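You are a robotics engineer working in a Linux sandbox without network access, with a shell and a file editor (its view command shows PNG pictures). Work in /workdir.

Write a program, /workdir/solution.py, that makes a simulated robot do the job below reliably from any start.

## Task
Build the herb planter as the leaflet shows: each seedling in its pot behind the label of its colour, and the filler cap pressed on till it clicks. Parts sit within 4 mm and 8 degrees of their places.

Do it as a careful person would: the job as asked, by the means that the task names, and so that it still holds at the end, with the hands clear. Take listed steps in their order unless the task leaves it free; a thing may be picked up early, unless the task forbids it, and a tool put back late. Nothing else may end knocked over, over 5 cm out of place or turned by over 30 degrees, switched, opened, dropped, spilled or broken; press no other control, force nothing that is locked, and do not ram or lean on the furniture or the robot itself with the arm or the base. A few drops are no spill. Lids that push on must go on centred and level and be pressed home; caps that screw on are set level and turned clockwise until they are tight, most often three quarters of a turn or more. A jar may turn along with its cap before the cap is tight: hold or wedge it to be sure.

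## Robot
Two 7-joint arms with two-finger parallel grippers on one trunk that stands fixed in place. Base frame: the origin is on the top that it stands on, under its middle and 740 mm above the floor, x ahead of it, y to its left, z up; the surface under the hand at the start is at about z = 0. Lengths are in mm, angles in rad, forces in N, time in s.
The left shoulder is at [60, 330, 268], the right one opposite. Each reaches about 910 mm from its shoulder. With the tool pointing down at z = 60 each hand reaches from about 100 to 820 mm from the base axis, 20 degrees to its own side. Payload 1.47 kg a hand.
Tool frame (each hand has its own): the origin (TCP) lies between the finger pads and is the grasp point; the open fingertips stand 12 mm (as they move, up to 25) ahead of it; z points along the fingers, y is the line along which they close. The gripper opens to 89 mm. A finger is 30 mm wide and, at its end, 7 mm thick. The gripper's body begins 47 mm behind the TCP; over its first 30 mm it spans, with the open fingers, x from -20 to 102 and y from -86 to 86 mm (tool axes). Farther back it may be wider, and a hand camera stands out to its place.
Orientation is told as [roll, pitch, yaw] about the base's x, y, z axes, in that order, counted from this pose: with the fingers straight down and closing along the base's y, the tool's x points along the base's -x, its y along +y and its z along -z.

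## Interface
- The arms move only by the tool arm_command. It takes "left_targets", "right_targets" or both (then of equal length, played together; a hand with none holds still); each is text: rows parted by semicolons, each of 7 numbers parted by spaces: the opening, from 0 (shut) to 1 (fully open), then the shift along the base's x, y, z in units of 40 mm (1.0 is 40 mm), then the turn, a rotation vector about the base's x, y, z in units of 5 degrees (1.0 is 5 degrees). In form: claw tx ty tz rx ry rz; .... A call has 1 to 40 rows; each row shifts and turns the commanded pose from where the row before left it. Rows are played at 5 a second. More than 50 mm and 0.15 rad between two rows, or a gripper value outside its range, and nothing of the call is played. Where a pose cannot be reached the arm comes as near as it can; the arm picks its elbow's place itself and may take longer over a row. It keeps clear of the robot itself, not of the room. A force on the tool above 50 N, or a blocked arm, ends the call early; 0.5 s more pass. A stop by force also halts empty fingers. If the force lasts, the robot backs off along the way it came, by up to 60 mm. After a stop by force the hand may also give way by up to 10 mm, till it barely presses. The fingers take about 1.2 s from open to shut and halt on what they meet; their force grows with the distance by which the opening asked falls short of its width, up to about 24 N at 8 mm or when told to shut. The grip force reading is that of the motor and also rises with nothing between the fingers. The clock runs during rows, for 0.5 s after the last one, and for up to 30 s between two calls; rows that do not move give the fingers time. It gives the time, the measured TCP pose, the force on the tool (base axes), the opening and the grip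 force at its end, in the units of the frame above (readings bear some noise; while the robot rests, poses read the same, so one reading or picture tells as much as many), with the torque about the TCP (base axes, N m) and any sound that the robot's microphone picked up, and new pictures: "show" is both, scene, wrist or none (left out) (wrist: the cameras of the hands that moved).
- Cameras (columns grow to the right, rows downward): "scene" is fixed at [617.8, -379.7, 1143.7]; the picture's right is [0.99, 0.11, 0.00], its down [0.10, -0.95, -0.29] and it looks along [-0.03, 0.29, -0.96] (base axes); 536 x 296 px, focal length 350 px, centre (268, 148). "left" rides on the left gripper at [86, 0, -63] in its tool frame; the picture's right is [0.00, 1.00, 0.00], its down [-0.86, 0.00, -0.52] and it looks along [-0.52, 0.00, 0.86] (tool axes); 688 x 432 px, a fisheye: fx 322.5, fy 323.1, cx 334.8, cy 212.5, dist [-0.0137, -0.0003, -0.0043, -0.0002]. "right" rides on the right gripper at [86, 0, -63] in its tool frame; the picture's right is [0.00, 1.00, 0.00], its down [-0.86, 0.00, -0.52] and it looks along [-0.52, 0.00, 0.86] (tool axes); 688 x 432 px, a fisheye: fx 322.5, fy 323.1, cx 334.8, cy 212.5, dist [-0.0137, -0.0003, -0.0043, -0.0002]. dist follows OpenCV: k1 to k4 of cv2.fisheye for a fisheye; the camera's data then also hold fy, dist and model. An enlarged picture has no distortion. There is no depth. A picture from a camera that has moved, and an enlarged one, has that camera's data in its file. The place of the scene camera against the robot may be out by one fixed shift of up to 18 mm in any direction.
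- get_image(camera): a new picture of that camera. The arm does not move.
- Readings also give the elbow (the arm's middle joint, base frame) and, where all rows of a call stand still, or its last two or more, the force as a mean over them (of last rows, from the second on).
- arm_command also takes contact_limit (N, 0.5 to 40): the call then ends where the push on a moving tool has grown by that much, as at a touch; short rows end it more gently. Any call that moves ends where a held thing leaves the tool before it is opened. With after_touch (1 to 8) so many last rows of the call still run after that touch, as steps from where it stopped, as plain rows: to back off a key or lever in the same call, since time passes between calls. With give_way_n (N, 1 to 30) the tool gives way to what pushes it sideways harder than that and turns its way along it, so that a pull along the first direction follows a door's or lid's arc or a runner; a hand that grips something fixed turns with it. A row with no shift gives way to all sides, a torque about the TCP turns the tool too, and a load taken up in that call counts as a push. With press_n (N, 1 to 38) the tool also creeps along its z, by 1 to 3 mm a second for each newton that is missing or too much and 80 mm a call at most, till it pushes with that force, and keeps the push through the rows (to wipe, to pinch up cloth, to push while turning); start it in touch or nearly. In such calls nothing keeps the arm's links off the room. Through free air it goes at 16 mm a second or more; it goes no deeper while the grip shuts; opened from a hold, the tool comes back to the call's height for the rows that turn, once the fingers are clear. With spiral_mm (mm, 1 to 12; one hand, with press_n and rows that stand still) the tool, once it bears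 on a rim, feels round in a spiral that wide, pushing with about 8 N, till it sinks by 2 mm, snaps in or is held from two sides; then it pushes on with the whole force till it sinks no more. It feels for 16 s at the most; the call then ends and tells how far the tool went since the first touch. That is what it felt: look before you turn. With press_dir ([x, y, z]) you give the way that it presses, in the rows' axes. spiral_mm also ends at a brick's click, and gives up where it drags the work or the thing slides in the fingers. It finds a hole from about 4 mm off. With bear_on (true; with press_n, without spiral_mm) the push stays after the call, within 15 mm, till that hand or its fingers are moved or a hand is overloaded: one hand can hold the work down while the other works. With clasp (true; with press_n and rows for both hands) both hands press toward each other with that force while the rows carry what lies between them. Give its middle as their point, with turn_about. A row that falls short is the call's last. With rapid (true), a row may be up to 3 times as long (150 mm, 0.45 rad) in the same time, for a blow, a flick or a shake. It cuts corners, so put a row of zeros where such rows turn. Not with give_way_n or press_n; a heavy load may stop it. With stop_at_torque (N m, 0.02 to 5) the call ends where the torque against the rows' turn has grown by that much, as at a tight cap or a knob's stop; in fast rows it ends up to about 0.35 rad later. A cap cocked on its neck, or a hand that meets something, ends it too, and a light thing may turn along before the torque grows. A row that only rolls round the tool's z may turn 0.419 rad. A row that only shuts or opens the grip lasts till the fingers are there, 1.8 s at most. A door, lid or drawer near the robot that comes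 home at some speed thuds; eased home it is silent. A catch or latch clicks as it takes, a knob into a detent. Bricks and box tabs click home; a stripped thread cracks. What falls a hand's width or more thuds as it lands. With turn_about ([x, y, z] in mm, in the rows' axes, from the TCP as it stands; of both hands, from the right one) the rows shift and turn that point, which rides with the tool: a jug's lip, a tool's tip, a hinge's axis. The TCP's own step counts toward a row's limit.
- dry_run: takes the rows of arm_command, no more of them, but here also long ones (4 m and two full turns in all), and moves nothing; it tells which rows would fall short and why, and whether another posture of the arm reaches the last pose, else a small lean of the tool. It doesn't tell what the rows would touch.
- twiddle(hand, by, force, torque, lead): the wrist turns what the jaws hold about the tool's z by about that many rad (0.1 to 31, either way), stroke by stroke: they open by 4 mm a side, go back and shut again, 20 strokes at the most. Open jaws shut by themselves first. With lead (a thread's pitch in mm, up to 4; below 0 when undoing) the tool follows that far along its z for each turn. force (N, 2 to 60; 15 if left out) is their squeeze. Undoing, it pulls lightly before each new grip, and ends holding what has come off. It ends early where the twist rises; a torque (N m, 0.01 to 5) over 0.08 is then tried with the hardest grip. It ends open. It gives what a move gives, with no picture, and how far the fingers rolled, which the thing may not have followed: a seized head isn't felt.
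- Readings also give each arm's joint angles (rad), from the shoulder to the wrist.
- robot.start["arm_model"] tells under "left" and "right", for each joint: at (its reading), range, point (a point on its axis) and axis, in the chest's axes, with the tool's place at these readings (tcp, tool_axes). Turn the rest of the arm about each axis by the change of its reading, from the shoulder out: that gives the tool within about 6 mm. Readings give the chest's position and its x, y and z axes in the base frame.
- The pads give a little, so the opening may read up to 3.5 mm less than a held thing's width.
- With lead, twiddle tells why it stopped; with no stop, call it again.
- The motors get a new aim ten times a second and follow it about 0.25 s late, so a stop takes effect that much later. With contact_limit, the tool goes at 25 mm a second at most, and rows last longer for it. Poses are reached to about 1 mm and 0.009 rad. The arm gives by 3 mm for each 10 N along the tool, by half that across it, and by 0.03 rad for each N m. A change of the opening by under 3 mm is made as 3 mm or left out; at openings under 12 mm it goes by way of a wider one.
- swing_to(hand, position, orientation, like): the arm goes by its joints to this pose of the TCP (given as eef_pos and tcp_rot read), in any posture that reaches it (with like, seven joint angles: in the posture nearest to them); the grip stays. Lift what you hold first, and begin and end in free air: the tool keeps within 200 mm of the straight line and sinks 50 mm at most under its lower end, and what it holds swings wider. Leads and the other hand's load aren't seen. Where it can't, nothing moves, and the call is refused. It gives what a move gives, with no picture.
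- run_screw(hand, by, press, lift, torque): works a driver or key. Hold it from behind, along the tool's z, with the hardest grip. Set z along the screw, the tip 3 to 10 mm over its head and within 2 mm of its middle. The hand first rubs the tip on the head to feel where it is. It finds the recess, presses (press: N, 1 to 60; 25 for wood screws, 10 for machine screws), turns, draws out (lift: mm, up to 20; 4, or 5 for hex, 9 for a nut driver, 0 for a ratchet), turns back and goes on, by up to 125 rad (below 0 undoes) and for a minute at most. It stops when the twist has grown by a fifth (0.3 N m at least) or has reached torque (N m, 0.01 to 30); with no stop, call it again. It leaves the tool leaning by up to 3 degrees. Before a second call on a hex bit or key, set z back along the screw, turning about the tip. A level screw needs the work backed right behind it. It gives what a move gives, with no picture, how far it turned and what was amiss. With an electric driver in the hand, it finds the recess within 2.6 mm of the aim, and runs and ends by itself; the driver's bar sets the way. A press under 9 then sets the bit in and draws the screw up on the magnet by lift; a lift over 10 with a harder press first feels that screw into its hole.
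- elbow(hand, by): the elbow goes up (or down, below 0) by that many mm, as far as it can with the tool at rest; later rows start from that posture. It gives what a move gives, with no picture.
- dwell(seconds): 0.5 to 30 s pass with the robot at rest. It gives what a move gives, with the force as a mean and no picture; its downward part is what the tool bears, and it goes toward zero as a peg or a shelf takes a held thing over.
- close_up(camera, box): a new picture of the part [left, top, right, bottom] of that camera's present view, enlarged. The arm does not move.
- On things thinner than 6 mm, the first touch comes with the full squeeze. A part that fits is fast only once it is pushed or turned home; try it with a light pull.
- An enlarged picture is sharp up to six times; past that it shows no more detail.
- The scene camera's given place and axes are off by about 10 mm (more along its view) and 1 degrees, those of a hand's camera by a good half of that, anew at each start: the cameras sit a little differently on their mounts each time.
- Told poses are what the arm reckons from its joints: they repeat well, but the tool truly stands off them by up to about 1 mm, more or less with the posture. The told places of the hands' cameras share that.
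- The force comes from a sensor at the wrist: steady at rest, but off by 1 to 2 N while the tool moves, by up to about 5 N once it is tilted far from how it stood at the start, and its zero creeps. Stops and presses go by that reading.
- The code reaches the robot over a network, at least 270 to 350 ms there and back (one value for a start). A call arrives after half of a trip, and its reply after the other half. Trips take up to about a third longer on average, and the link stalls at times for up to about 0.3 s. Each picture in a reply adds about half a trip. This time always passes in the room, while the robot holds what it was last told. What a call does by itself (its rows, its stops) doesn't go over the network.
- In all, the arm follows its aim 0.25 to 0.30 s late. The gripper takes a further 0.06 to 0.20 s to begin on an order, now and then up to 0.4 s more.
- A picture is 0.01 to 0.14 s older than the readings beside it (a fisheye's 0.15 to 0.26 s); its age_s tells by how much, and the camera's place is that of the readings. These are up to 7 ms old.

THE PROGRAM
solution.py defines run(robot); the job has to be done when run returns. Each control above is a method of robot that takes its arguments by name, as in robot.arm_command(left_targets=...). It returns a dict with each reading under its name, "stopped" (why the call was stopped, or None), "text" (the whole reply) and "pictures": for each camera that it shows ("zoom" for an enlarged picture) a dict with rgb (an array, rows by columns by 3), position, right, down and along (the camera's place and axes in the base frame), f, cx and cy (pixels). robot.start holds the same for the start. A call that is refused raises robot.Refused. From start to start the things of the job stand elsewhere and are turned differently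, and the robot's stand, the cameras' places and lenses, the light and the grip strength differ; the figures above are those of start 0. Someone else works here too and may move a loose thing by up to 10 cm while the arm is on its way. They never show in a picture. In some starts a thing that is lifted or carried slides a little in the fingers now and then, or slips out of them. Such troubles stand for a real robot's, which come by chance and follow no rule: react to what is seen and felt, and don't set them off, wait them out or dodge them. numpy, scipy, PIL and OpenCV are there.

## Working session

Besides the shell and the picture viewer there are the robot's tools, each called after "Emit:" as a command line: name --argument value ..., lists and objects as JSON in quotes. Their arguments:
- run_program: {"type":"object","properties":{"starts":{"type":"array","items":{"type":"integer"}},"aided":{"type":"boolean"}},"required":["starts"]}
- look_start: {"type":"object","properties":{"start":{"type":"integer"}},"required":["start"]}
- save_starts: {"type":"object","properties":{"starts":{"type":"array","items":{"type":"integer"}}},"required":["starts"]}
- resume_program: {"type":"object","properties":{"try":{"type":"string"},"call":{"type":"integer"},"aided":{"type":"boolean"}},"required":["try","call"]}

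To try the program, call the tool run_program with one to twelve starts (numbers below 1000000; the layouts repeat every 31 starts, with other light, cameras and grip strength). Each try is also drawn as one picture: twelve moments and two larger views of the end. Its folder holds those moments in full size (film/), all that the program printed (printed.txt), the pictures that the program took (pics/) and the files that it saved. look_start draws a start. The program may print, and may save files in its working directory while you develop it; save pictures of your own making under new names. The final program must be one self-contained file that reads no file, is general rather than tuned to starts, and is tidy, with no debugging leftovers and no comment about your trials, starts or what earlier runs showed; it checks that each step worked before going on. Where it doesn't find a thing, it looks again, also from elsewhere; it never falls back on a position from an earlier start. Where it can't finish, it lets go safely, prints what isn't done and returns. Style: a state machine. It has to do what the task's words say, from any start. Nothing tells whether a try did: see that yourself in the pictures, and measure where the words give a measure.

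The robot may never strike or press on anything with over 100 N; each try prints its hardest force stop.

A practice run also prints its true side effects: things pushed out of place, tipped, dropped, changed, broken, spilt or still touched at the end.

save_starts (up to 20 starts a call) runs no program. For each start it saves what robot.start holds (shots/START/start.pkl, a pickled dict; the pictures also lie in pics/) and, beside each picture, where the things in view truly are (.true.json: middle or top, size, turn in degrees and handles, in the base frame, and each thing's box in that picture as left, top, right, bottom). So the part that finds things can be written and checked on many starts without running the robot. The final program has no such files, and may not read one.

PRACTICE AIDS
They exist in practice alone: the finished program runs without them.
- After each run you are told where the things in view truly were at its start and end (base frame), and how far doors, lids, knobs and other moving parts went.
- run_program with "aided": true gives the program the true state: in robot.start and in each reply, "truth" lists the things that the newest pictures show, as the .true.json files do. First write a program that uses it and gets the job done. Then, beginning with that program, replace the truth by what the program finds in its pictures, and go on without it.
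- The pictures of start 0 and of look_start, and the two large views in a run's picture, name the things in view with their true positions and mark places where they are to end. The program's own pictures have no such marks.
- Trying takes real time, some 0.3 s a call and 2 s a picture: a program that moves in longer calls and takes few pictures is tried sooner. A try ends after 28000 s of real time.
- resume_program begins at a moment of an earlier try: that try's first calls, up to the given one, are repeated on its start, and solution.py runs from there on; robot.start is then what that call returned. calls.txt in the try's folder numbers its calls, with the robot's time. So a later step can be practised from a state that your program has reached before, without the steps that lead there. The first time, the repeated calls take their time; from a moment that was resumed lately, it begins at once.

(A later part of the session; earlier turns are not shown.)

```bash
cd /workdir/dev && cat src/30_shapes.py src/35_parts.py
```

```text
# ---------------------------------------------------------------------------------------------------- shapes

COLOURS = {  # ranges of hue (degrees), saturation and brightness (0 to 1)
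    'clay': ((2, 25), (0.36, 1), (0.12, 1)),
    'red': ((-18, 14), (0.25, 1), (0.15, 1)),
    'yellow': ((45, 75), (0.16, 1), (0.25, 1)),
    'green': ((78, 128), (0.25, 1), (0.10, 1)),
    'teal': ((170, 212), (0.14, 1), (0.08, 1)),
    'blue': ((198, 245), (0.20, 1), (0.12, 1)),
    'purple': ((265, 338), (0.14, 1), (0.08, 1)),
    'soil': ((-180, 180), (0, 1), (0, 0.40)),
    'white': ((-180, 180), (0, 0.085), (0.5, 1)),
    'pale': ((-180, 180), (0, 0.22), (0.3, 1)),
    'mat': ((100, 170), (0.10, 0.55), (0.15, 0.9)),
}
MATERIALS = ['air', 'glass', 'plain', *COLOURS]
OPAQUE = MATERIALS.index('plain')


class Shape:
    """A part's solid as a grid of coloured cells, and the edges that it shows. Its origin is the middle of its foot."""

    def __init__(self, length, width, height):
        self.size = np.array([length, width, height], float)
        self.cell, self.edge_step = (1.0, 3.0) if length > 100 else (0.5, 1.5)
        self.corner = self.size * (-0.5, -0.5, 0) - 2 * self.cell
        self.cells = np.zeros(np.ceil(self.size / self.cell).astype(int) + 4, np.uint8)
        index = np.indices(self.cells.shape, sparse=True)
        self.x, self.y, self.z = (start + (i + 0.5) * self.cell for start, i in zip(self.corner, index))
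        self.creases, self.flanks = [], []

    def line(self, start, end):
        """Points of a straight edge, each followed by the edge's direction."""
        way = np.subtract(end, start)
        count = int(norm(way) / self.edge_step) + 1
        return np.c_[start + (np.arange(count)[:, None] + 0.5) / count * way, np.tile(way / norm(way), (count, 1))]

    def ring(self, radius, z, x=0, y=0):
        angle = np.linspace(0, 2 * np.pi, int(max(20, 2 * np.pi * radius / self.edge_step)), endpoint=False)
        cos, sin = np.cos(angle), np.sin(angle)
        self.creases.append(np.c_[x + radius * cos, y + radius * sin, 0 * cos + z, -sin, cos, 0 * cos])
        return self

    def turned(self, material, profile, x=0, y=0, rounded=(), edged=True):
        """Adds a round piece from (radius, z) pairs; those listed in rounded show no crease. Air cuts away."""
        radii, heights = np.array(profile, float).T
        inside = np.hypot(self.x - x, self.y - y) < np.interp(self.z, heights, radii, left=0, right=0)
        self.cells[inside] = MATERIALS.index(material)
        for i, (radius, z) in enumerate(profile if edged else ()):
            if i not in rounded:
                self.ring(radius, z, x, y)
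            if i and material != 'air' and z - heights[i - 1] > 3:
                self.flanks.append((x, y, radii[i - 1], heights[i - 1], radius, z))
        return self

    def block(self, material, length, width, bottom, top, x=0, y=0, edges=('bottom', 'upright', 'top')):
        inside = (abs(self.x - x) < length / 2) & (abs(self.y - y) < width / 2) & (self.z > bottom) & (self.z < top)
        self.cells[inside] = MATERIALS.index(material)
        corners = [(x + i * length / 2, y + j * width / 2) for i, j in ((1, 1), (-1, 1), (-1, -1), (1, -1))]
        for a, b in zip(corners, corners[1:] + corners[:1]):
            ends = {'bottom': ((*a, bottom), (*b, bottom)), 'upright': ((*a, bottom), (*a, top)),
                    'top': ((*a, top), (*b, top))}
            self.creases += [self.line(*ends[name]) for name in edges]
        return self

    def edges(self, eye):
        """Points and directions of all creases, and of the round pieces' outlines as seen from the eye."""
        edges = list(self.creases)
        for x, y, r0, z0, r1, z1 in self.flanks:
            bearing = np.arctan2(eye[1] - y, eye[0] - x)
            cosine = (r0 + (r1 - r0) * (eye[2] - z0) / (z1 - z0)) / max(np.hypot(eye[0] - x, eye[1] - y), 1e-6)
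            for angle in bearing + np.arccos(cosine) * np.array([-1, 1]) if abs(cosine) < 1 else ():
                cos, sin = np.cos(angle), np.sin(angle)
                edges.append(self.line((x + r0 * cos, y + r0 * sin, z0), (x + r1 * cos, y + r1 * sin, z1)))
        return np.vstack(edges)

    @cached_property
    def core(self):
        return binary_erosion(self.cells > 0)

    def hides(self, points, eye):
        """Which of these points lie behind the shape itself."""
        rays = (eye - points) / norm(eye - points, axis=1, keepdims=True)
        steps = self.cell * np.r_[1.2:12:1.5, 13:90:3]
        index = ((points[:, None] + rays[:, None] * steps[:, None] - self.corner) / self.cell).astype(int)
        index = np.clip(index, 0, np.array(self.cells.shape) - 1)
        return self.core[index[..., 0], index[..., 1], index[..., 2]].any(axis=1)

    @cached_property
    def surface(self):
        """Points all over the shape in random order, each followed by its material's number."""
        solid = self.cells > 0
        index = np.random.default_rng(0).permutation(np.argwhere(solid & ~binary_erosion(solid)))
        return np.c_[self.corner + (index + 0.5) * self.cell, self.cells[tuple(index.T)]]

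    @cached_property
    def skin(self):
        """A few points of the surface for each of its colours."""
        found = {name: self.surface[self.surface[:, 3] == MATERIALS.index(name), :3][:300] for name in COLOURS}
        return {name: points for name, points in found.items() if len(points)}

    def bulk(self, count):
        return self.surface[:count, :3]


# ---------------------------------------------------------------------------------------------------- the parts

HERBS = {'green': -95, 'purple': -25, 'yellow': 45}  # the leaflet's order, with each herb's place along the deck
POT_ROW, LABEL_ROW = 14, -37
FILLER, GAUGE_HOLE = (104, -22), (104, 26)
LEDGE, DECK_TOP = 42.0, 6.0
LEANS = (0, 10, -10, 20, -20, 30, -30, 45, -45)
SIDE_LEANS = (45, -45, 60, -60, 90, -90, 115, -115, 135, -135)


def trough_shape():
    shape = Shape(272, 112, 48.6).block('teal', 272, 112, 0, 48.6)
    shape.block('air', 260, 100, LEDGE, 48.6, edges=('bottom', 'top'))
    shape.block('air', 250, 90, 4, LEDGE, edges=('top',))
    return shape.block('plain', 250, 90, 0, 4, edges=())


def deck_shape():
    shape = Shape(258, 98, 20).block('white', 258, 98, 0, DECK_TOP)
    for x in HERBS.values():
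        shape.turned('air', [(21, 0), (21, DECK_TOP)], x, POT_ROW)
        shape.block('plain', 19, 10, DECK_TOP, 20, x, LABEL_ROW, edges=('top',))
        shape.block('air', 13, 4, 0, 20, x, LABEL_ROW, edges=('top',))
    for place, outer, inner in ((FILLER, 11.7, 8.8), (GAUGE_HOLE, 8.6, 5.5)):
        shape.turned('plain', [(outer, DECK_TOP), (outer, 18.4)], *place)
        shape.turned('air', [(inner, 0), (inner, 17.4), (inner + 1, 18.4)], *place, rounded=(0, 2))
    return shape


def pot_shape():
    shape = Shape(49, 49, 40).turned('clay', [(18, 0), (20, 2), (20, 26), (24.5, 26), (24.5, 40)], rounded=(0, 2))
    return shape.turned('air', [(17, 4), (17, 38), (19, 40)], rounded=(0,))


def seedling_shape(colour):
    shape = Shape(32, 32, 68).turned('soil', [(13.5, 0), (16, 12), (16, 44.5), (14.5, 46)], rounded=(1, 3))
    return shape.turned(colour, [(3, 50), (10, 55), (11, 61), (7, 67)], edged=False)


def cloche_shape():
    shape = Shape(56, 56, 80).turned('glass', [(28, 0), (28, 52), (22, 61), (7, 66)], rounded=(2, 3))
    return shape.turned('teal', [(7, 66), (7, 78), (5, 80)], rounded=(2,))


def label_shape(colour):
    shape = Shape(38, 6, 42).block('plain', 12, 3, 0.7, 24.7, edges=('bottom', 'upright'))
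    return shape.block(colour, 37.8, 5.6, 24.7, 42)


def gauge_shape():
    shape = Shape(15, 15, 76).turned('plain', [(5, 0.5), (5, 40)], rounded=(1,))
    shape.turned('pale', [(7.5, 40), (7.5, 75)])
    return shape.turned('red', [(7.5, 42), (7.5, 54)])


def cap_shape():
    shape = Shape(26, 26, 19).turned('blue', [(6.8, 0), (8.3, 1.5), (8.3, 8)], rounded=(1, 2))
    return shape.turned('blue', [(13, 8), (13, 16.5), (10.5, 19)], rounded=(2,))


@dataclass
class Grip:
    """A way to hold a part: the tool's pose in the part's frame, the part's width there, and the openings to ask for."""
    pose: np.ndarray
    width: float
    wide: float
    shut: float
    cost: float


def grips(width, floor, waists=(), depth=12.0, place=np.eye(4), leans=LEANS, play=16.0, squeeze=None, cost=0.0):
    """Grips across this width, leaning about the line along which the fingers close.

    From above, the fingers come down to the part's height floor. A part that lies on its side they hold at one of
    the heights waists, reaching past its axis by depth. Without a squeeze they are told to shut.
    """
    tips = []
    for lean in leans:
        sin = np.sin(np.radians(lean))
        tips.append((lean, 10 * sin, floor + 14 * abs(sin), abs(lean) / 20))
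    for waist, lean in product(waists, SIDE_LEANS):
        sin, cos = np.sin(np.radians(lean)), np.cos(np.radians(lean))
        tips.append((lean, np.sign(sin) * (depth - 14 * abs(cos)), waist - 11 * abs(sin) * np.sign(round(cos, 3)), 3))
    return [Grip(place @ tool_pose((x, 0, z), 0, lean) @ shift(z=-fingertip(width)), width, width + play,
                 width - squeeze if squeeze else 0.0, cost + extra) for lean, x, z, extra in tips]


@dataclass
class Rest:
    """A way in which a part may stand or lie, how far a guess at it may be off, and how unlikely it is."""
    pose: np.ndarray
    spread: tuple
    doubt: float


def rests(shape, tipped, yaws=(0,), sway=0.7, doubt=0.0):
    pose = shift(z=-carried(tipped, shape.bulk(3000))[:, 2].min()) @ tipped
    off = 3 + 0.025 * shape.size[0]
    turn = np.ptp(yaws) / len(yaws) / 2 + 0.01
    return [Rest(spin(z=yaw) @ pose, (off, off, 5, sway, sway, turn), doubt) for yaw in yaws]


@dataclass(eq=False)
class Kind:
    """A sort of part. mark is the colour by which it is found; turns are the yaws that leave it looking the same."""
    name: str
    shape: Shape
    mark: str
    turns: range
    grips: list
    rests: list
    count: int = 1

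    def nearest_turn(self, pose, other):
        """Of the poses that look the same as this one, that which is turned least from the other."""
        return min((pose @ spin(z=turn) for turn in self.turns), key=lambda turned: norm(turn_between(turned, other)))


def catalogue():
    half, full, flip = range(0, 180, 15), range(0, 360, 15), range(0, 360, 180)

    def round_kind(name, shape, mark, holds, tipped, count=1):
        poses = rests(shape, spin()) + rests(shape, spin(), sway=8, doubt=0.03)
        for tip in tipped:
            poses += rests(shape, spin(y=tip), full[::2] if tip < 180 else (0,), sway=2, doubt=0.05)
        return Kind(name, shape, mark, full, holds, poses, count)

    trough, deck = trough_shape(), deck_shape()
    wall, web = shift(y=-50.5), shift((HERBS['purple'] + HERBS['yellow']) / 2, POT_ROW)
    by_wall = [grip for yaw in flip for grip in grips(11, 8, place=wall @ spin(z=yaw), leans=(0,), play=25)]
    by_web = [grip for yaw in (90, 270) for floor, cost in ((-5, 0), (1.5, 3))
              for grip in grips(28, floor, place=web @ spin(z=yaw), leans=(0,), play=30, cost=cost)]
    by_knob_or_glass = grips(14, 66, play=20) + grips(56, 32, (36, 14), cost=1.0)
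    kinds = [Kind('trough', trough, 'teal', flip, by_wall, rests(trough, spin(), half, sway=2.5)),
             Kind('deck', deck, 'white', range(1), by_web, []),
             round_kind('pot', pot_shape(), 'clay', grips(49, 28.5, (33,)), (80, 180), count=3),
             round_kind('cloche', cloche_shape(), 'teal', by_knob_or_glass, (90,), count=3),
             round_kind('gauge', gauge_shape(), 'red', grips(15, 54, (60,), 6, play=20), (90,)),
             round_kind('cap', cap_shape(), 'blue', grips(26, 9.3, (13,), 9), (54, 90, 180))]
    for colour in HERBS:
        seedling, label = seedling_shape(colour), label_shape(colour)
        kinds.append(round_kind(colour + ' seedling', seedling, colour, grips(32, 34, (32,), squeeze=3.0), (90,)))
        kinds.append(Kind(colour + ' label', label, colour, flip, grips(38, 27, (33,), 2, place=spin(z=90)),
                          rests(label, spin(), half) + rests(label, spin(x=87), full, sway=2, doubt=0.05)))
    return {kind.name: kind for kind in kinds}


@dataclass
class Step:
    """One part of the leaflet: its seat in the frame of what carries it, and how deep that lies under its mouth."""
    kind: Kind
    carrier: Kind
    seat: np.ndarray
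    depth: float
    part: 'Part' = None
    tries: int = 0
    inspected: bool = False


def leaflet(kinds):
    deck = kinds['deck']
    steps = [Step(kinds['trough'], None, np.eye(4), 0), Step(deck, kinds['trough'], shift(z=LEDGE), 6.6)]
    steps += [Step(kinds['pot'], deck, shift(x, POT_ROW, -20), 26) for x in HERBS.values()]
    steps += [Step(kinds[colour + ' seedling'], deck, shift(x, POT_ROW, -16), 36) for colour, x in HERBS.items()]
    steps += [Step(kinds['cloche'], deck, shift(x, POT_ROW, DECK_TOP), 14) for x in HERBS.values()]
    steps += [Step(kinds[colour + ' label'], deck, shift(x, LABEL_ROW, DECK_TOP), 14) for colour, x in HERBS.items()]
    steps += [Step(kinds['gauge'], deck, shift(*GAUGE_HOLE, -21.7), 40)]
    return steps + [Step(kinds['cap'], deck, shift(*FILLER, 10.4), 9)]
```

```bash
cd /workdir/dev && cat src/40_view.py src/50_room.py
```

```text
# ---------------------------------------------------------------------------------------------------- pictures

EDGE_BLURS = (1.0, 2.5, 6.0)
STRAY = 0.005  # what it counts against a pose to lie one spread from the guess


class View:
    """One picture of a wrist camera."""

    def __init__(self, arm, picture, load=None):
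        self.arm, self.rgb, self.opening, self.load = arm, picture['rgb'], arm.width, load
        self.focal, self.centre = np.array([picture['f'], picture['fy']]), np.array([picture['cx'], picture['cy']])
        self.lens = np.r_[picture['dist'][::-1], 1]
        axes = Rotation.from_matrix(np.array([picture['right'], picture['down'], picture['along']]).T).as_matrix()
        self.told = frame(picture['position'], axes)
        self.tool = self.told @ inv(CAMERA_MOUNT)

    @property
    def camera(self):
        return self.told @ self.arm.mount_error

    def forget(self):
        """Drops what was worked out before the camera's mount and colour cast were known."""
        for name in ('clear', 'beyond_load', 'colours', 'edge_maps'):
            self.__dict__.pop(name, None)

    @property
    def eye(self):
        return self.camera[:3, 3]

    def project(self, points):
        camera = self.camera
        local = (points - camera[:3, 3]) @ camera[:3, :3]
        radius = np.hypot(local[..., 0], local[..., 1]) + 1e-9
        angle = np.minimum(np.arctan2(radius, local[..., 2]), 1.5)
        return local[..., :2] * (angle * np.polyval(self.lens, angle ** 2) / radius)[..., None] * self.focal + self.centre

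    def point_at(self, pixel, height):
        """Where the ray through a pixel comes down to this height."""
        offset = (pixel - self.centre) / self.focal
        radius = angle = norm(offset) + 1e-9
        for _ in range(5):
            angle = radius / np.polyval(self.lens, angle ** 2)
        ray = self.camera[:3, :3] @ np.r_[np.sin(angle) * offset / radius, np.cos(angle)]
        return self.eye + ray * (height - self.eye[2]) / min(ray[2], -0.05)

    def scale_at(self, point):
        """Pixels for each millimetre."""
        return self.focal[0] / norm(point - self.eye)

    def read(self, image, pixels):
        index = np.clip(pixels + 0.5, 0, np.array(image.shape[1::-1]) - 1).astype(int)
        return image[index[..., 1], index[..., 0]]

    @cached_property
    def clear(self):
        """The pixels that show the room, not the lens's rim or the fingers."""
        mask = np.zeros(self.rgb.shape[:2], np.uint8)
        cv2.circle(mask, tuple(self.centre.astype(int).tolist()), int(self.focal[0] * 1.02), 1, -1)
        for piece in finger_pieces(self.opening):
            cv2.fillConvexPoly(mask, self.hull(carried(self.tool, piece)), 0)
        return cv2.erode(mask, np.ones((7, 7), np.uint8), borderValue=0)

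    @cached_property
    def beyond_load(self):
        """The clear pixels that the held part doesn't cover."""
        mask = self.clear.copy()
        if self.load is not None:
            cv2.fillConvexPoly(mask, self.hull(carried(self.tool, self.load)), 0)
        return cv2.erode(mask, np.ones((3, 3), np.uint8))

    def hull(self, points):
        return cv2.convexHull(self.project(points).round().astype(np.int32))

    @cached_property
    def colours(self):
        """For each colour, how well each pixel agrees with it (0 to 1)."""
        balanced = np.clip(cv2.GaussianBlur(self.rgb, (0, 0), 0.7) * self.arm.white_balance / 255, 0, 1)
        hue, saturation, value = cv2.split(cv2.cvtColor(balanced.astype(np.float32), cv2.COLOR_RGB2HSV))

        def within(values, low, high, softness):
            return np.clip(0.5 + np.minimum(values - low, high - values) / softness, 0, 1)

        maps = {}
        for name, (hues, saturations, values) in COLOURS.items():
            middle, half = np.mean(hues), np.ptp(hues) / 2
            agrees = within(abs((hue - middle + 180) % 360 - 180), -9, half + 9 * (half >= 180), 6)
            for channel, (low, high) in ((saturation, saturations), (value, values)):
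                agrees = agrees * within(channel, low - (low == 0), high + (high == 1), 0.08)
            maps[name] = (agrees * self.clear).astype(np.float32)
        maps['yellow'][self.rgb[..., 0] > 249] *= 0.45  # glaring wood looks yellow too
        return maps

    @cached_property
    def edge_maps(self):
        """Thin edges as vectors of twice their normal's angle, blurred by each of EDGE_BLURS."""
        image = cv2.GaussianBlur(self.rgb.astype(np.float32), (0, 0), 0.8)
        dx, dy = cv2.Sobel(image, -1, 1, 0), cv2.Sobel(image, -1, 0, 1)
        thin = cv2.Canny((4 * dx).astype(np.int16), (4 * dy).astype(np.int16), 40, 70, L2gradient=True) > 0
        xx, yy, xy = (dx * dx).sum(2), (dy * dy).sum(2), (dx * dy).sum(2)
        vectors = np.dstack([xx - yy, 2 * xy]) * (thin * self.clear / (xx + yy + 1500))[..., None]
        maps = [cv2.GaussianBlur(vectors.astype(np.float32), (0, 0), blur) * blur * 2.5 for blur in EDGE_BLURS]
        return [m / np.maximum(1, norm(m, axis=2, keepdims=True)) for m in maps]

    def blobs(self, colour):
        """Middle and area (of the convex hull, in pixels) of each patch of that colour."""
        mask = ((self.colours[colour] > 0.5) & (self.beyond_load > 0)).astype(np.uint8)
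        mask = cv2.morphologyEx(mask, cv2.MORPH_CLOSE, np.ones((3, 3), np.uint8))
        for contour in cv2.findContours(mask, cv2.RETR_EXTERNAL, cv2.CHAIN_APPROX_SIMPLE)[0]:
            moments = cv2.moments(cv2.convexHull(contour))
            if moments['m00'] > 12:
                yield np.array([moments['m10'], moments['m01']]) / moments['m00'], moments['m00']


class Outline:
    """The edges and colours that a view should show of a shape that is near this pose."""

    def __init__(self, view, shape, pose, visible):
        self.view = view
        self.scale = view.scale_at(carried(pose, [shape.size * (0, 0, 0.5)])[0])
        eye = carried(inv(pose), [view.eye])[0]
        edges = shape.edges(eye)
        edges = edges[~shape.hides(edges[:, :3], eye)]
        seen = visible(view, carried(pose, edges[:, :3]))
        self.share = seen.mean() if len(seen) else 0.0
        self.points = edges[seen, :3]
        along = (view.project(carried(pose, self.points + 0.1 * edges[seen, 3:]))
                 - view.project(carried(pose, self.points))) * 10
        self.lengths = np.minimum(norm(along, axis=1) * shape.edge_step, 4) + 1e-9
        angle = np.arctan2(along[:, 0], -along[:, 1])
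        self.normals, self.doubled = np.c_[np.cos(angle), np.sin(angle)], np.c_[np.cos(2 * angle), np.sin(2 * angle)]
        self.weight = self.lengths.sum()
        self.skin = {}
        for colour, points in shape.skin.items():
            points = points[~shape.hides(points, eye)]
            points = points[visible(view, carried(pose, points))]
            if len(points) > 8:
                self.skin[colour] = points
        self.targets = self.trust = None

    def edge_score(self, poses, level=0):
        vectors = self.view.read(self.view.edge_maps[level], self.view.project(carried(poses, self.points)))
        return (vectors * self.doubled).sum(-1) @ self.lengths / self.weight

    def colour_score(self, poses):
        scores = [self.view.read(self.view.colours[colour], self.view.project(carried(poses, points))).mean(-1)
                  for colour, points in self.skin.items()]
        return np.prod(scores, axis=0) ** (1 / len(scores)) if scores else 0.0

    def snap(self, pose, gate):
        """Finds for each edge point the picture's edge that lies across from it, within about gate pixels."""
        offsets = np.arange(-int(5 * gate + 4), int(5 * gate + 5)) / 2
        pixels = self.view.project(carried(pose, self.points))
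        across = pixels[:, None] + self.normals[:, None] * offsets[:, None]
        image, sideways = self.view.rgb.astype(np.float32), self.normals[:, None, ::-1] * (-1, 1)
        profile = sum(cv2.remap(image, (across + k * sideways).astype(np.float32), None, cv2.INTER_CUBIC)
                      for k in (-1, 0, 1)) / 3
        strength = 2 * norm(gaussian_filter1d(profile, 1.6, axis=1, order=1, mode='nearest'), axis=2)
        before, here, after = strength[:, :-2], strength[:, 1:-1], strength[:, 2:]
        peaks = (here > before) & (here >= after) & (here > 2)
        merit = peaks * np.sqrt(here) * np.exp(-0.5 * (offsets[1:-1] / gate) ** 2)
        best = np.arange(len(merit)), merit.argmax(axis=1)
        fine = (before - after)[best] / np.minimum((before + after - 2 * here)[best], -1e-9) / 4
        offset = offsets[1:-1][best[1]] + np.clip(fine, -0.5, 0.5)
        self.targets = pixels + self.normals * offset[:, None]
        trust = peaks[best] * np.minimum(here[best] / 15, 1) * self.lengths / 25 / (1 + (offset / gate) ** 2)
        self.trust = np.sqrt(trust) / max(0.4, 0.15 * self.scale)

    def misses(self, pose):
        """How far the edge points lie from the edges found for them, weighted by trust."""
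        return ((self.view.project(carried(pose, self.points)) - self.targets) * self.normals).sum(1) * self.trust


@dataclass
class Match:
    """A pose of a part, and how well edges and colours agree with it (0 to 1)."""
    pose: np.ndarray
    edges: float = 0.0
    colours: float = 0.0
    doubt: float = 0.0

    @property
    def score(self):
        return 0.7 * self.edges + 0.3 * self.colours - self.doubt

    @property
    def good(self):
        return self.edges > 0.3 and self.colours > 0.35


def outlines_of(shape, pose, views, visible):
    outlines = [Outline(view, shape, pose, visible) for view in views]
    return [outline for outline in outlines if len(outline.points) > (15 if outline.share > 0.2 else 50)]


def agreement(outlines, poses, level=0):
    """Edge and colour scores over all outlines; little to be seen gives a low score."""
    total = sum(outline.weight for outline in outlines) + 10
    return (sum(outline.weight * outline.edge_score(poses, level) for outline in outlines) / total,
            sum(outline.weight * outline.colour_score(poses) for outline in outlines) / total)


def fit(shape, guess, spread, views, visible, axes=np.eye(3), trusted=True):
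    """The pose near the guess that agrees best with the views.

    spread tells how far the guess may be off: shifts along the axes and turns about them.
    """
    middle = carried(guess, [shape.size * (0, 0, 0.5)])[0]
    spread, chance = np.array(spread, float), np.random.default_rng(0)

    def poses_at(x):
        poses = np.tile(guess, (len(x), 1, 1))
        turns = Rotation.from_rotvec(x[:, 3:] * spread[3:] @ axes.T, degrees=True).as_matrix()
        poses[:, :3, :3] = turns @ guess[:3, :3]
        poses[:, :3, 3] = turns @ (guess[:3, 3] - middle) + middle + x[:, :3] * spread[:3] @ axes.T
        return poses

    def sample():
        x, scatter, outlines = np.zeros(6), np.eye(6), []
        lever = spread * np.r_[1, 1, 1, [np.radians(norm(shape.size) / 4)] * 3]
        for attempt in range(9):
            if attempt % 3 == 0:
                outlines = outlines_of(shape, poses_at(x[None])[0], views, visible)
            pixels = np.sqrt(np.diag(scatter) @ lever ** 2 / 3) * max([outline.scale for outline in outlines], default=0)
            if pixels < 0.8:
                break
            trials = np.vstack([x, chance.multivariate_normal(x, scatter, 150)])
            edges, colours = agreement(outlines, poses_at(trials), np.searchsorted((2.5, 7), pixels))
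            best = trials[np.argsort(STRAY * (trials ** 2).sum(1) - edges - 0.6 * colours)[:12]]
            x, scatter = best.mean(0), 0.8 * np.cov(best.T) + 0.2 * scatter
        return x

    def settle(x):
        outlines = []
        for attempt, gate in enumerate((2.5, 2.0, 1.5, 1.2, 1.0, 0.8, 0.8)):
            pose = poses_at(x[None])[0]
            if attempt % 3 == 0:
                outlines = outlines_of(shape, pose, views, visible)
            for outline in outlines:
                outline.snap(pose, gate)
            x = improve(lambda y: np.concatenate([y] + [o.misses(poses_at(y[None])[0]) for o in outlines]), x)
        pose = poses_at(x[None])[0]
        return Match(pose, *agreement(outlines, pose), STRAY * x @ x)

    starts = [np.zeros(6)] * trusted + [sample()]
    return max(map(settle, starts), key=lambda match: match.score)


def white_balance(pixels):
    """The gains that make these pixels grey, leaving out dark and glaring ones."""
    pixels = pixels[(pixels.min(axis=1) > 140) & (pixels.max(axis=1) < 246)].astype(float)
    return 1 / np.median(pixels / pixels.mean(axis=1, keepdims=True), axis=0) if len(pixels) > 30 else np.ones(3)


def improve(residuals, x):
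    """One Gauss-Newton step."""
    here = residuals(x)
    slopes = np.array([residuals(x + 1e-4 * unit) - here for unit in np.eye(len(x))]).T / 1e-4
    return x - np.linalg.lstsq(slopes, here, rcond=None)[0]


def calibrate(arm, shape, seen, visible):
    """Finds how the camera truly sits on its mount from views of one part, given with the pose that each showed."""
    outlines, poses = [Outline(view, shape, pose, visible) for view, pose in seen.items()], list(seen.values())
    for outline, pose in zip(outlines, poses):
        outline.snap(pose, 1.0)
    mount_error, x = arm.mount_error, np.zeros(12)

    def apply(y):
        arm.mount_error = mount_error @ shift(*y[:3]) @ spin(*y[3:6])
        return poses[-1] @ shift(*y[6:9]) @ spin(*y[9:])

    def residuals(y):
        pose = apply(y)
        return np.concatenate([y[:3] / 4, y[3:6] / 0.5] + [outline.misses(pose) for outline in outlines])

    for gate in (None, None, 1.5, 1.0, 0.8):
        for outline in outlines if gate else ():
            outline.snap(apply(x), gate)
        x = improve(residuals, x)
    pose = apply(x)
    return Match(pose, *agreement(outlines, pose))


# ---------------------------------------------------------------------------------------------------- the room

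MAP_CORNER, MAP_SIZE = np.array([-100, -560]), (1050, 1000)  # the area within the arms' reach, in cells of 1 mm
BOARD_TOP, TALL = 10.0, 330.0


class Heights:
    """How high things stand over each place of the table."""

    def __init__(self, grid):
        self.grid = grid

    @staticmethod
    def cells(points):
        index = np.clip(points[..., :2] - MAP_CORNER, 0, np.array(MAP_SIZE) - 1).astype(int)
        return index[..., 0], index[..., 1]

    def grown(self, margin):
        disc = cv2.getStructuringElement(cv2.MORPH_ELLIPSE, (2 * margin + 1,) * 2)
        return Heights(cv2.dilate(self.grid, disc))

    def gaps(self, points):
        """How far each point is above what stands under it."""
        return points[..., 2] - self.grid[self.cells(points)]


@dataclass(eq=False)
class Part:
    kind: Kind
    pose: np.ndarray
    score: float = 1.0
    placed: bool = False

    @property
    def middle(self):
        return carried(self.pose, [self.kind.shape.size * (0, 0, 0.5)])[0]

    @property
    def lowest(self):
        return carried(self.pose, self.kind.shape.bulk(3000))[:, 2].min()

    def overlaps(self, other):
        return norm(self.middle - other.middle) < 0.7 * self.kind.shape.size[:2].max()


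def beside_fingers(view, points):
    return view.read(view.clear, view.project(points)) > 0


def in_the_open(view, points):
    return view.read(view.beyond_load, view.project(points)) > 0


class Room:
    """What the pictures have shown of the table and the parts on it."""

    def __init__(self, arm, idle_arm):
        self.parts, self.idle_arm = [], idle_arm.shoulder[:2]
        self.fixed = np.zeros(MAP_SIZE, np.float32)
        for place, radius in (((0, 0), 45), (arm.shoulder[:2], 55), (self.idle_arm, 55)):
            self.mark(place, radius, TALL)

    def mark(self, place, radius, height):
        """Notes something round that stays where it is."""
        cv2.circle(self.fixed, tuple(int(c) for c in (place - MAP_CORNER)[::-1]), radius, height, -1)

    def of_kind(self, kind):
        return [part for part in self.parts if part.kind is kind]

    def heights(self, without=None, glass=True):
        grid = self.fixed.copy()
        for part in self.parts:
            if part is not without:
                surface = part.kind.shape.surface
                points = carried(part.pose, surface[glass | (surface[:, 3] >= OPAQUE), :3])
                np.maximum.at(grid, Heights.cells(points), points[:, 2].astype(np.float32))
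        return Heights(grid)

    def sight(self, without=None):
        """A test of which points a view can show, with the other parts standing in the way."""
        heights, steps = self.heights(without, glass=False), np.arange(2.0, 130, 2.5)[:, None]

        def visible(view, points):
            rays = (view.eye - points) / norm(view.eye - points, axis=1, keepdims=True)
            marched = points[:, None] + rays[:, None] * steps
            hidden = (heights.gaps(marched) < -1) & (heights.grid[Heights.cells(marched)] > 0)
            return in_the_open(view, points) & ~hidden.any(axis=1)

        return visible

    @staticmethod
    def ground_picture(views, measure, cell, height=0):
        """The mean over the views of some measure of their pixels, laid on a level plane."""
        x, y = np.indices(np.array(MAP_SIZE) // cell) * cell + MAP_CORNER[:, None, None]
        ground, total, weights = np.dstack([x, y, 0 * x + height]), 0, 1e-6
        for view in views:
            pixels = view.project(ground)
            weight = view.read(view.clear, pixels) * np.maximum(view.eye[2] / norm(ground - view.eye, axis=2) - 0.4, 0)
            total, weights = total + weight * view.read(measure(view), pixels), weights + weight
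        return total / weights

    def find_deck(self, shape, views, visible, cell=3, height=18):
        """The best match for the deck, tried both ways round where its bright plate fits the table's picture best."""
        bright = self.ground_picture(views, lambda view: view.rgb.min(axis=2), cell, height + DECK_TOP)
        plate = np.pad(shape.cells[2:-2:cell, 2:-2:cell, 4] > 0, 4).astype(np.float32)
        side, guesses = int(norm(bright.shape)), []
        grain = np.random.default_rng(0).normal(0, 8, (side, side))  # keeps blank areas from matching
        for yaw in range(0, 360, 5):
            corner = shift(*MAP_CORNER + np.array(MAP_SIZE) / 2) @ spin(z=yaw) @ shift(*[-side * cell / 2] * 2)
            turned = affine_transform(bright, corner[:2, :2], (corner[:2, 3] - MAP_CORNER) / cell, (side, side), order=1)
            likeness = cv2.matchTemplate((turned + grain).astype(np.float32), plate, cv2.TM_CCOEFF_NORMED)
            index = np.unravel_index(likeness.argmax(), likeness.shape)
            guesses.append((likeness.max(), corner @ shift(*(index + np.array(plate.shape) / 2) * cell, height)))
        pose = max(guesses, key=lambda guess: guess[0])[1]
        seen_in = best_views(shape, pose, views, visible, count=2)
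        return max((fit(shape, pose @ spin(z=turn), (6, 6, 8, 2, 2, 3), [view], visible)
                    for turn in (0, 180) for view in seen_in), key=lambda match: match.edges)

    def find_mat(self, views, cell=3):
        """The pose of the green work mat, or None."""
        mask = (self.ground_picture(views, lambda view: view.colours['mat'], cell) > 0.5).astype(np.uint8)
        cells = np.argwhere(cv2.morphologyEx(mask, cv2.MORPH_OPEN, np.ones((9, 9), np.uint8)))
        if len(cells) * cell ** 2 < 150 ** 2:
            return None
        middle, sides, yaw = cv2.minAreaRect((cells * cell + MAP_CORNER).astype(np.float32))
        return shift(*middle) @ spin(z=(yaw + 90 * (sides[0] < sides[1]) + 90) % 180 - 90)

    def find_stand(self, views, mat, cell=5):
        """Marks large pale things, such as the leaflet's stand, as tall; wood and board are warmer in colour."""
        def paleness(view):
            balanced = cv2.GaussianBlur(view.rgb, (0, 0), 1.5) * view.arm.white_balance
            return 1 - (balanced[..., 0] - balanced[..., 2]) / np.maximum(balanced.max(axis=2), 1)

        mask = (self.ground_picture(views, paleness, cell) > 0.885).astype(np.uint8)
        mask = cv2.morphologyEx(mask, cv2.MORPH_OPEN, np.ones((3, 3), np.uint8))
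        known = [mat[:2, 3]] + [part.middle[:2] for part in self.parts]
        for contour in cv2.findContours(mask, cv2.RETR_EXTERNAL, cv2.CHAIN_APPROX_SIMPLE)[0]:
            hull = cv2.convexHull(contour) * cell
            outside = [cv2.pointPolygonTest(hull, (place - MAP_CORNER)[::-1].tolist(), False) < 0 for place in known]
            if cv2.contourArea(hull) > 200 ** 2 and all(outside):
                cv2.fillConvexPoly(self.fixed, hull, TALL)

    def supports(self, spot):
        """The heights on which a loose part may rest here: table or board, and the top of any large part."""
        tops = [carried(part.pose, [(0, 0, DECK_TOP)])[0, 2] for part in self.parts if part.kind.name == 'deck'
                and (abs(carried(inv(part.pose), [spot])[0, :2]) < part.kind.shape.size[:2] / 2 + 60).all()]
        return [BOARD_TOP / 2] + tops

    def identify(self, kind, view, pixel, area, views, visible):
        """The best match for a part of this kind that shows as this patch of its colour."""
        mark, guesses = kind.shape.skin[kind.mark], []
        for support in self.supports(view.point_at(pixel, 40)):
            for rest in kind.rests:
                anchor = carried(rest.pose, mark).mean(axis=0)
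                pose = shift(*view.point_at(pixel, support + anchor[2]) - anchor) @ rest.pose
                if 0.2 < area / (cv2.contourArea(view.hull(carried(pose, mark))) + 1) < 2.0:
                    outlines = outlines_of(kind.shape, pose, [view], in_the_open)
                    if outlines:
                        edges, colours = agreement(outlines, pose, 1)
                        guesses.append((edges + colours / 2 - 3 * rest.doubt, pose, rest))
        best = Match(np.eye(4))
        for promise, pose, rest in sorted(guesses, key=lambda guess: -guess[0])[:4]:
            if promise < 0.12:
                break
            match = fit(kind.shape, pose, rest.spread, best_views(kind.shape, pose, views, visible, view), visible,
                        trusted=False)
            match.doubt = rest.doubt
            best = max(best, match, key=lambda m: m.score)
            if best.score < 0.2:
                break
        return best

    def explains(self, view, pixel, colour, parts):
        """Whether one of these parts shows that colour at this pixel."""
        hulls = [view.hull(carried(part.pose, part.kind.shape.skin[colour]))
                 for part in parts if colour in part.kind.shape.skin]
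        return any(cv2.pointPolygonTest(hull, pixel.tolist(), True) > -3 for hull in hulls)

    def sightings(self, kind, views, wanted):
        """The parts of this kind that show as patches of their colour in these views, and that the map lacks."""
        visible, found = self.sight(), []
        for view in views:
            for pixel, area in view.blobs(kind.mark):
                sure = [part for part in found if part.score > 0.52]
                spot = view.point_at(pixel, 30)
                within = (spot[:2] > MAP_CORNER + 90).all() and (spot[:2] < MAP_CORNER + MAP_SIZE - 50).all()
                if len(sure) >= wanted or not within or self.explains(view, pixel, kind.mark, self.parts + sure):
                    continue
                match = self.identify(kind, view, pixel, area, views, visible)
                part = Part(kind, match.pose, match.score)
                rivals = [other for other in found if other.overlaps(part)]
                if match.good and self.has_room_for(part) and all(other.score < part.score for other in rivals):
                    found = [other for other in found if other not in rivals] + [part]
        note('search', kind.name, wanted, [(p.middle.round(), round(tilt_of(p.pose)), round(p.score, 2)) for p in found])
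        return sorted(found, key=lambda part: -part.score)[:wanted]

    def missing(self, kind):
        return kind.count - len(self.of_kind(kind))

    def search(self, kind, views):
        """Adds to the map the parts of this kind that it lacks and that these views show."""
        if self.missing(kind) and kind.name == 'deck':
            match = self.find_deck(kind.shape, views, self.sight())
            note('deck', pr(match.pose), round(match.edges, 2))
            self.parts += [Part(kind, match.pose)] * int(match.edges > 0.5)
        elif self.missing(kind):
            self.parts += self.sightings(kind, views, self.missing(kind))

    def has_room_for(self, part):
        taken = any(other.overlaps(part) for other in self.of_kind(part.kind))
        return not taken and self.fixed[Heights.cells(part.middle)] < TALL

    def measure(self, part, views, spread, guess=None):
        return fit(part.kind.shape, part.pose if guess is None else guess, spread, views, self.sight(without=part))

    def locate(self, part, views):
        """Measures a loose part. A small one that is nearly level on table or board is taken to stand flat on it."""
        free = self.measure(part, views, (2.5, 2.5, 2, 2.5, 2.5, 2))
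        for pose in (part.pose, free.pose) if part.kind.shape.size[0] < 100 else ():
            height = min((0, BOARD_TOP), key=lambda z: abs(z - pose[2, 3]))
            if tilt_of(pose) < 7 and abs(height - pose[2, 3]) < 4.5:
                flat = self.measure(part, views, (2.5, 2.5, 0.4, 0.1, 0.1, 2), levelled(pose, height))
                note('free', pr(free.pose), round(free.score, 2), 'flat', pr(flat.pose), round(flat.score, 2))
                if flat.edges > 0.5 or flat.score > free.score - 0.08:
                    return flat
        return free

    def move(self, part, pose):
        """Updates a part's pose; the parts of the planter move together."""
        change = pose @ inv(part.pose)
        for other in self.parts:
            if other is part or (part.placed and other.placed):
                other.pose = change @ other.pose

    def refresh(self, view, but=None):
        """Looks anew for the loose parts that this view should show, but doesn't."""
        for part in [part for part in self.parts if not part.placed and part is not but]:
            outline = Outline(view, part.kind.shape, part.pose, in_the_open)
            if outline.share < 0.7 or outline.scale < 0.8 or self.shows(outline, part):
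                continue
            outline = Outline(view, part.kind.shape, part.pose, self.sight(without=part))
            if outline.share > 0.7 and part.kind.mark in outline.skin and not self.shows(outline, part):
                note('gone', part.kind.name, part.middle.round(), outline.edge_score(part.pose, 1), outline.colour_score(part.pose))
                self.parts.remove(part)
                self.search(part.kind, [view])

    @staticmethod
    def shows(outline, part):
        return outline.edge_score(part.pose, 1) + outline.colour_score(part.pose) > 0.5


def best_views(shape, pose, views, visible, first=None, count=3):
    """The few views that show most of a shape at this pose."""
    def worth(view):
        points = carried(pose, shape.bulk(60) + (0, 0, 1))
        return np.inf if view is first else visible(view, points).mean() ** 2 * view.scale_at(points[0])

    return sorted(views, key=worth, reverse=True)[:count]
```

```bash
cd /workdir/dev && cat src/60_plan.py; cat harness.py slips.py off.py tr.sh logs.py
```

```text
# ---------------------------------------------------------------------------------------------------- planning

CLEARANCE = 14.0        # between what moves and what it passes
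FREE_LEVEL = 105.0      # an empty hand crosses the table above all loose parts
CARRY_LEVEL = 36.0      # a load passes above the board and its holders
LOOK_HEIGHT = 85.0
BERTHS = {(0, 0, -130): 210, (86, 0, -63): 155}  # how far these points of the hand keep from the idle arm's column


@dataclass
class Plan:
    """How a part is to be moved: the tool's pose in the part's frame, and the part's pose at the end."""
    grip: Grip
    hold: np.ndarray
    goal: np.ndarray
    cost: float


class Planner:
    """Chooses grips and ways among all things but the part that is handled."""

    def __init__(self, arm, room, part=None):
        self.arm, self.part, self.idle_arm = arm, part, room.idle_arm
        self.heights = room.heights(without=part)
        self.tight, self.loose = self.heights.grown(2), self.heights.grown(8)
        low = Heights(np.where(self.heights.grid < TALL, self.heights.grid, 0)).grown(int(CLEARANCE))
        self.wide = Heights(np.maximum(low.grid, self.tight.grid))

    def rise(self, tool, hand, ground):
        """How far the hand must be raised from this pose to stand clear."""
        points = carried(tool, hand)
        return max(0.0, 1 - self.tight.gaps(points).min(), ground + 1 - points[:, 2].min())

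    def stance(self, tool, hand, ground, allowance):
        """What speaks against this pose of the hand; infinite where it can't be taken."""
        cost = self.arm.strain(tool)
        rise = self.rise(tool, hand, ground) if cost < np.inf else np.inf
        if rise > allowance:
            return np.inf
        crowding = (self.loose.gaps(carried(tool, hand)) + rise < 0).sum()
        sight = np.linspace(carried(tool, [(12, 0, 45)])[0], (tool @ CAMERA_MOUNT)[:3, 3], 30)[8:] + (0, 0, 20)
        blind = self.heights.gaps(sight).min() < 0
        nearness = max(0, *list(BERTHS.values()) - norm(carried(tool, list(BERTHS))[:, :2] - self.idle_arm, axis=1))
        return cost + rise / 5 + min(crowding / 30, 2) + 2 * blind + nearness / 4 + 12 * abs(tool[2, 1])

    def plans(self, goals, drop):
        """All ways to bring the part to one of these poses, the best first; it may be let go that far above it."""
        part, found = self.part, []
        turns = [spin(z=turn) for turn in part.kind.turns]
        for grip in part.kind.grips:
            hand = hand_points(grip.width, grip.wide)
            ends = [(goal @ turn, Part(part.kind, goal).lowest) for goal in goals for turn in turns]
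            ends = [(self.stance(end @ grip.pose, hand, min(ground, BOARD_TOP), drop), end) for end, ground in ends]
            ends = [(cost, end) for cost, end in ends if cost < np.inf]
            for turn in turns if ends else ():
                take = part.pose @ turn @ grip.pose
                cost = grip.cost + self.stance(take, hand, min(part.lowest, BOARD_TOP), 2.5)
                if cost < np.inf:
                    cost, end = min(((cost + more + norm(turn_between(take, end @ grip.pose)) / 200, end)
                                     for more, end in ends), key=lambda option: option[0])
                    found.append(Plan(grip, turn @ grip.pose, end @ inv(turn), cost))
        return sorted(found, key=lambda plan: plan.cost)

    def handiest(self, poses, goals):
        """Of these poses of the part, the few from which it can best be brought to one of the goals."""
        part, costs = self.part, []
        for pose in poses:
            self.part = Part(part.kind, pose)
            costs.append(min([plan.cost for plan in self.plans(goals, 2)], default=np.inf))
        self.part = part
        return [poses[i] for i in np.argsort(costs)[:5] if costs[i] < np.inf]

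    def first_feasible(self, plans):
        """The first of these plans that the arm itself finds within its reach; the likes of a refused one are skipped."""
        refused = []
        for plan in plans:
            take, leave = self.part.pose @ plan.hold, plan.goal @ plan.hold
            if len(refused) < 25 and all(norm(turn_between(take, other)) + distance(take, other) > 25 for other in refused):
                load = carried(inv(plan.hold), self.part.kind.shape.bulk(1500))
                way = self.route(self.arm.pose, shift(z=LOOK_HEIGHT) @ take, plan.grip.wide) + [take]
                if self.arm.can_follow(way + self.route(take, leave, plan.grip.width, load)):
                    return plan
                note('refused', 'cost %.1f' % plan.cost, pr(take @ HAND_DOWN), pr(leave @ HAND_DOWN))
                refused.append(take)
        return None

    def route(self, start, goal, opening, load=None):
        """Poses from start to goal: straight up, across as low as is safe, and straight down."""
        track = self.arm.track(start, goal)
        moving = hand_points(opening) if load is None else np.vstack([hand_points(opening), load])
        level = FREE_LEVEL if load is None else CARRY_LEVEL
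        needed = []
        for pose in track:
            points = carried(pose, moving)
            needed.append(pose[2, 3] + max(0, CLEARANCE - self.wide.gaps(points).min(), level - points[:, 2].min()))
        apart = abs(np.subtract.outer(*[np.arange(len(track))] * 2))
        levels = (np.array(needed) - 18 * np.maximum(apart - 1, 0)).max(axis=1)
        way = [shift(z=z - pose[2, 3]) @ pose for z, pose in zip(levels, track)]
        return [way[0], *way, way[-1], goal]



# ---- development harness (not part of the final program)
import pickle as _pickle, traceback as _tb, time as _time
class _Proxy:
    def __init__(s, robot):
        s._r = robot; s.start = robot.start; s.Refused = robot.Refused; s.log = []; s.truth = robot.start.get('truth'); s.clock = 0
    def __getattr__(s, name):
        def call(**k):
            try: r = getattr(s._r, name)(**k)
            except s._r.Refused as e:
                s.log.append((name, k, {'refused': str(e)})); print('   refused', name, str(e)[:150]); raise
            q = dict(r)
            if q.get('pictures'):
                q['pictures'] = {c: dict(p, rgb=cv2.imencode('.png', p['rgb'])[1]) for c, p in q['pictures'].items()}
            if r.get('truth') is not None and r.get('pictures'): s.truth = r['truth']
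            s.clock = r.get('clock', s.clock)
            s.log.append((name, k, q)); return r
        return call
_run = run
def run(robot):
    import builtins
    p = _Proxy(robot); globals()['PROXY'] = p; t0 = _time.process_time()
    trace = open('trace.txt', 'w')
    def note(*a):
        builtins.print('[%3d %4.0fs p%d]' % (len(p.log), p.clock, sum(1 for l in p.log if l[2].get('pictures'))), *a, file=trace, flush=True)
    def both(*a):
        note(*a); builtins.print(*a)
    globals()['note'] = note; globals()['print'] = both
    np.set_printoptions(suppress=True, precision=2, linewidth=160)
    try: _run(p)
    except Exception: both(_tb.format_exc())
    finally:
        both('calls', len(p.log), 'clock', p.clock, 'cpu', round(_time.process_time() - t0))
        _pickle.dump((dict(robot.start), p.log), open('log.pkl', 'wb'))
def pr(T):
    return '(%.1f %.1f %.1f) r(%.1f %.1f %.1f)' % (*T[:3, 3], *Rotation.from_matrix(T[:3, :3]).as_euler('xyz', degrees=True))
_NAME = {'basil seedling':'green seedling','perilla seedling':'purple seedling','marjoram seedling':'yellow seedling','basil label':'green label','perilla label':'purple label','marjoram label':'yellow label','pot':'pot','cloche':'cloche','gauge':'gauge','cap':'cap','trough':'trough','deck':'deck'}
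def truth_of(part):
    T = [t for t in (PROXY.truth or []) if any(k in t['name'] and v == part.kind.name for k, v in _NAME.items())]
    if not T: return ''
    t = min(T, key=lambda t: norm(part.middle - t['centre'])); return 'truth %s yaw %s tilt %s' % (t['centre'], t['yaw'], t['tilt'])
def truth_in_hand(job, view):
    T = [t for t in (PROXY.truth or []) if any(k in t['name'] and v == job.part.kind.name for k, v in _NAME.items())]
    if not T: return ''
    P = view.tool @ job.in_hand; mid = carried(P, [job.part.kind.shape.size * (0, 0, 0.5)])[0]
    t = min(T, key=lambda t: norm(mid - t['centre'])); return 'TRUE-est %s tilt %s/%.0f' % (((t['centre'] - mid) @ view.tool[:3, :3]).round(1), t['tilt'], tilt_of(P))
from off import *
import re
for d in sorted(glob.glob('/workdir/runs/*_start*')):
    run,start=map(int,re.search(r'(\d+)_start(\d+)',d).groups())
    if run<int(sys.argv[1]): continue
    try: tr=open(d+'/trace.txt').read().split('\n'); st,log=load(run,start)
    except Exception: continue
    P=[(c,p,r.get('truth')) for n,k,r in log for c,p in (r.get('pictures') or {}).items()]
    kind=ref=None; n=0; worst=0
    for l in tr:
        m=re.match(r'\[ *(\d+) +\d+s p(\d+)\] (.*)',l)
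        if not m: continue
        p=int(m[2])-1; t=m[3]
        if t.startswith('plan ') or t.startswith('detour'): kind=re.match(r'(?:plan|detour)(?: left| right)? ([a-z ]+?) (\[|cost)',t)[1]
        if t.startswith(('in hand','held')):
            c,pic,truth=P[p]; tool=frame(pic['position'],np.array([pic['right'],pic['down'],pic['along']]).T)@inv(CAMERA_MOUNT)
            T=[x for x in truth or [] if kname(x)==kind]
            if not T:
                if truth: print('  ',run,start,kind,'p',p,'not in view',t[:120])
                continue
            x=min(T,key=lambda x:norm(x['centre']-tool[:3,3])); c=carried(inv(tool),[x['centre']])[0]
            if t.startswith('held'): ref=c; continue
            n+=1; dd=norm(c-ref)
            if dd>2.2: print('  ',run,start,kind,'p',p,'moved',(c-ref).round(1),'tilt',x['tilt'],t[8:110]); ref=c
    print(run,start,n,'pictures in hand')
from logs import *
import sol; from sol import *
import time
np.set_printoptions(suppress=True,precision=2,linewidth=170)
class FakeRobot:
    def __init__(s,st): s.start=st
def views_of(run,start):
    st,P=pics(run,start); arms={h:Arm(FakeRobot(st),h) for h in('left','right')}; V=[]
    for p in P:
        a=arms[p['cam']]; a.take_in(p['rd']); v=View(a,p['pic']); v.truth=p['truth']; V.append(v)
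    return arms,V
def draw(view,items,visible=None):
    im=view.rgb.copy(); visible=visible or (lambda v,P:v.read(v.clear,v.project(P))>0)
    im=cv2.resize(im,None,fx=2,fy=2,interpolation=cv2.INTER_CUBIC)
    for shape,pose in items:
        o=Outline(view,shape,pose,visible)
        for u in view.project(carried(pose,o.points)): cv2.circle(im,(int(round(u[0]*2+.5)),int(round(u[1]*2+.5))),0,(255,0,255),-1)
    return im
def pr(T):
    return '(%.1f %.1f %.1f) r(%.1f %.1f %.1f)'%(*T[:3,3],*Rotation.from_matrix(T[:3,:3]).as_euler('xyz',degrees=True))
SETS=[(7,0),(7,14),(8,2),(8,5),(8,7),(8,8),(8,10),(8,16)]
vis=lambda v,P:v.read(v.clear,v.project(P))>0
def fresh(v):
    for k in('clear','beyond_load','colours','edge_maps'): v.__dict__.pop(k,None)
def calibrated(run,start,D=[None],n=11):
    D[0]=D[0] or deck_shape()
    arms,V=views_of(run,start); C=V[:n]
    ms=[fit(D[0],shift(430,41,24),(6,6,6,1,1,2),[v],vis) for v in C]
    ok=[m.good and Outline(v,D[0],m.pose,vis).share>.5 for v,m in zip(C,ms)]
    C=[v for v,o in zip(C,ok) if o]
    m=calibrate(arms["right"],D[0],dict(zip(C,[m.pose for m,o in zip(ms,ok) if o])),vis)
    px=np.vstack([v.read(v.rgb,v.project(carried(m.pose,Outline(v,D[0],m.pose,vis).skin['white']))) for v in C]).astype(float)
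    px=px[(px.max(1)<245)&(px.min(1)>150)]; w=np.median(px/px.mean(1,keepdims=True),0); arms['right'].white_balance=1/w
    for v in V: fresh(v)
    m.used=C
    return arms,V,m
def truths(V):
    T={}
    for v in V:
        for t in v.truth: T[(t['name'],tuple(t['centre']))]=t
    return list(T.values())
NAME={'basil seedling':'green seedling','perilla seedling':'purple seedling','marjoram seedling':'yellow seedling','basil label':'green label','perilla label':'purple label','marjoram label':'yellow label','pot':'pot','cloche':'cloche','gauge':'gauge','cap':'cap','trough':'trough','deck':'deck'}
def kname(t):
    k=[v for k,v in NAME.items() if k in t['name']]; return k[0] if k else None
def err(part,T):
    c=[t for t in T if kname(t)==part.kind.name]
    if not c: return None,None
    t=min(c,key=lambda t:norm(part.middle-t['centre'])); return part.middle-t['centre'],t
#!/bin/bash
# tr.sh run start from to
f=$(printf '/workdir/runs/%03d_start%s/trace.txt' $1 $2)
awk -v a="$3" -v b="$4" '$0~a{f=1} f&&b!=""&&$0~b{exit} f' $f | grep -v '\] > ' | sed 's/np.float64//g; s/stopped in row \([0-9]*\) (right hand): /row \1 /' | cut -c1-${W:-200}
import pickle,glob,cv2,numpy as np,sys
sys.path.insert(0,'/workdir/dev')
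from mont import montage
def load(run,start):
    st,log=pickle.load(open(glob.glob(f'/workdir/runs/{run:03d}_start{start}/log.pkl')[0],'rb'))
    return st,log
def decode(p): return dict(p,rgb=cv2.imdecode(p['rgb'],1))
def pics(run,start):
    st,log=load(run,start); out=[]; rd=st
    for i,(n,k,r) in enumerate(log):
        if 'clock' in r and 'right_eef_pos' in r: rd=r
        for c,p in (r.get('pictures') or {}).items(): out.append(dict(call=i,cam=c,pic=decode(p),rd=rd,truth=r.get('truth')))
    return st,out
if __name__=='__main__':
    st,P=pics(int(sys.argv[1]),int(sys.argv[2])); idx=eval(sys.argv[3])
    montage([P[i]['pic']['rgb'] for i in idx],int(sys.argv[4]),'/tmp/m1.png',list(idx),float(sys.argv[5]) if len(sys.argv)>5 else 1)
```

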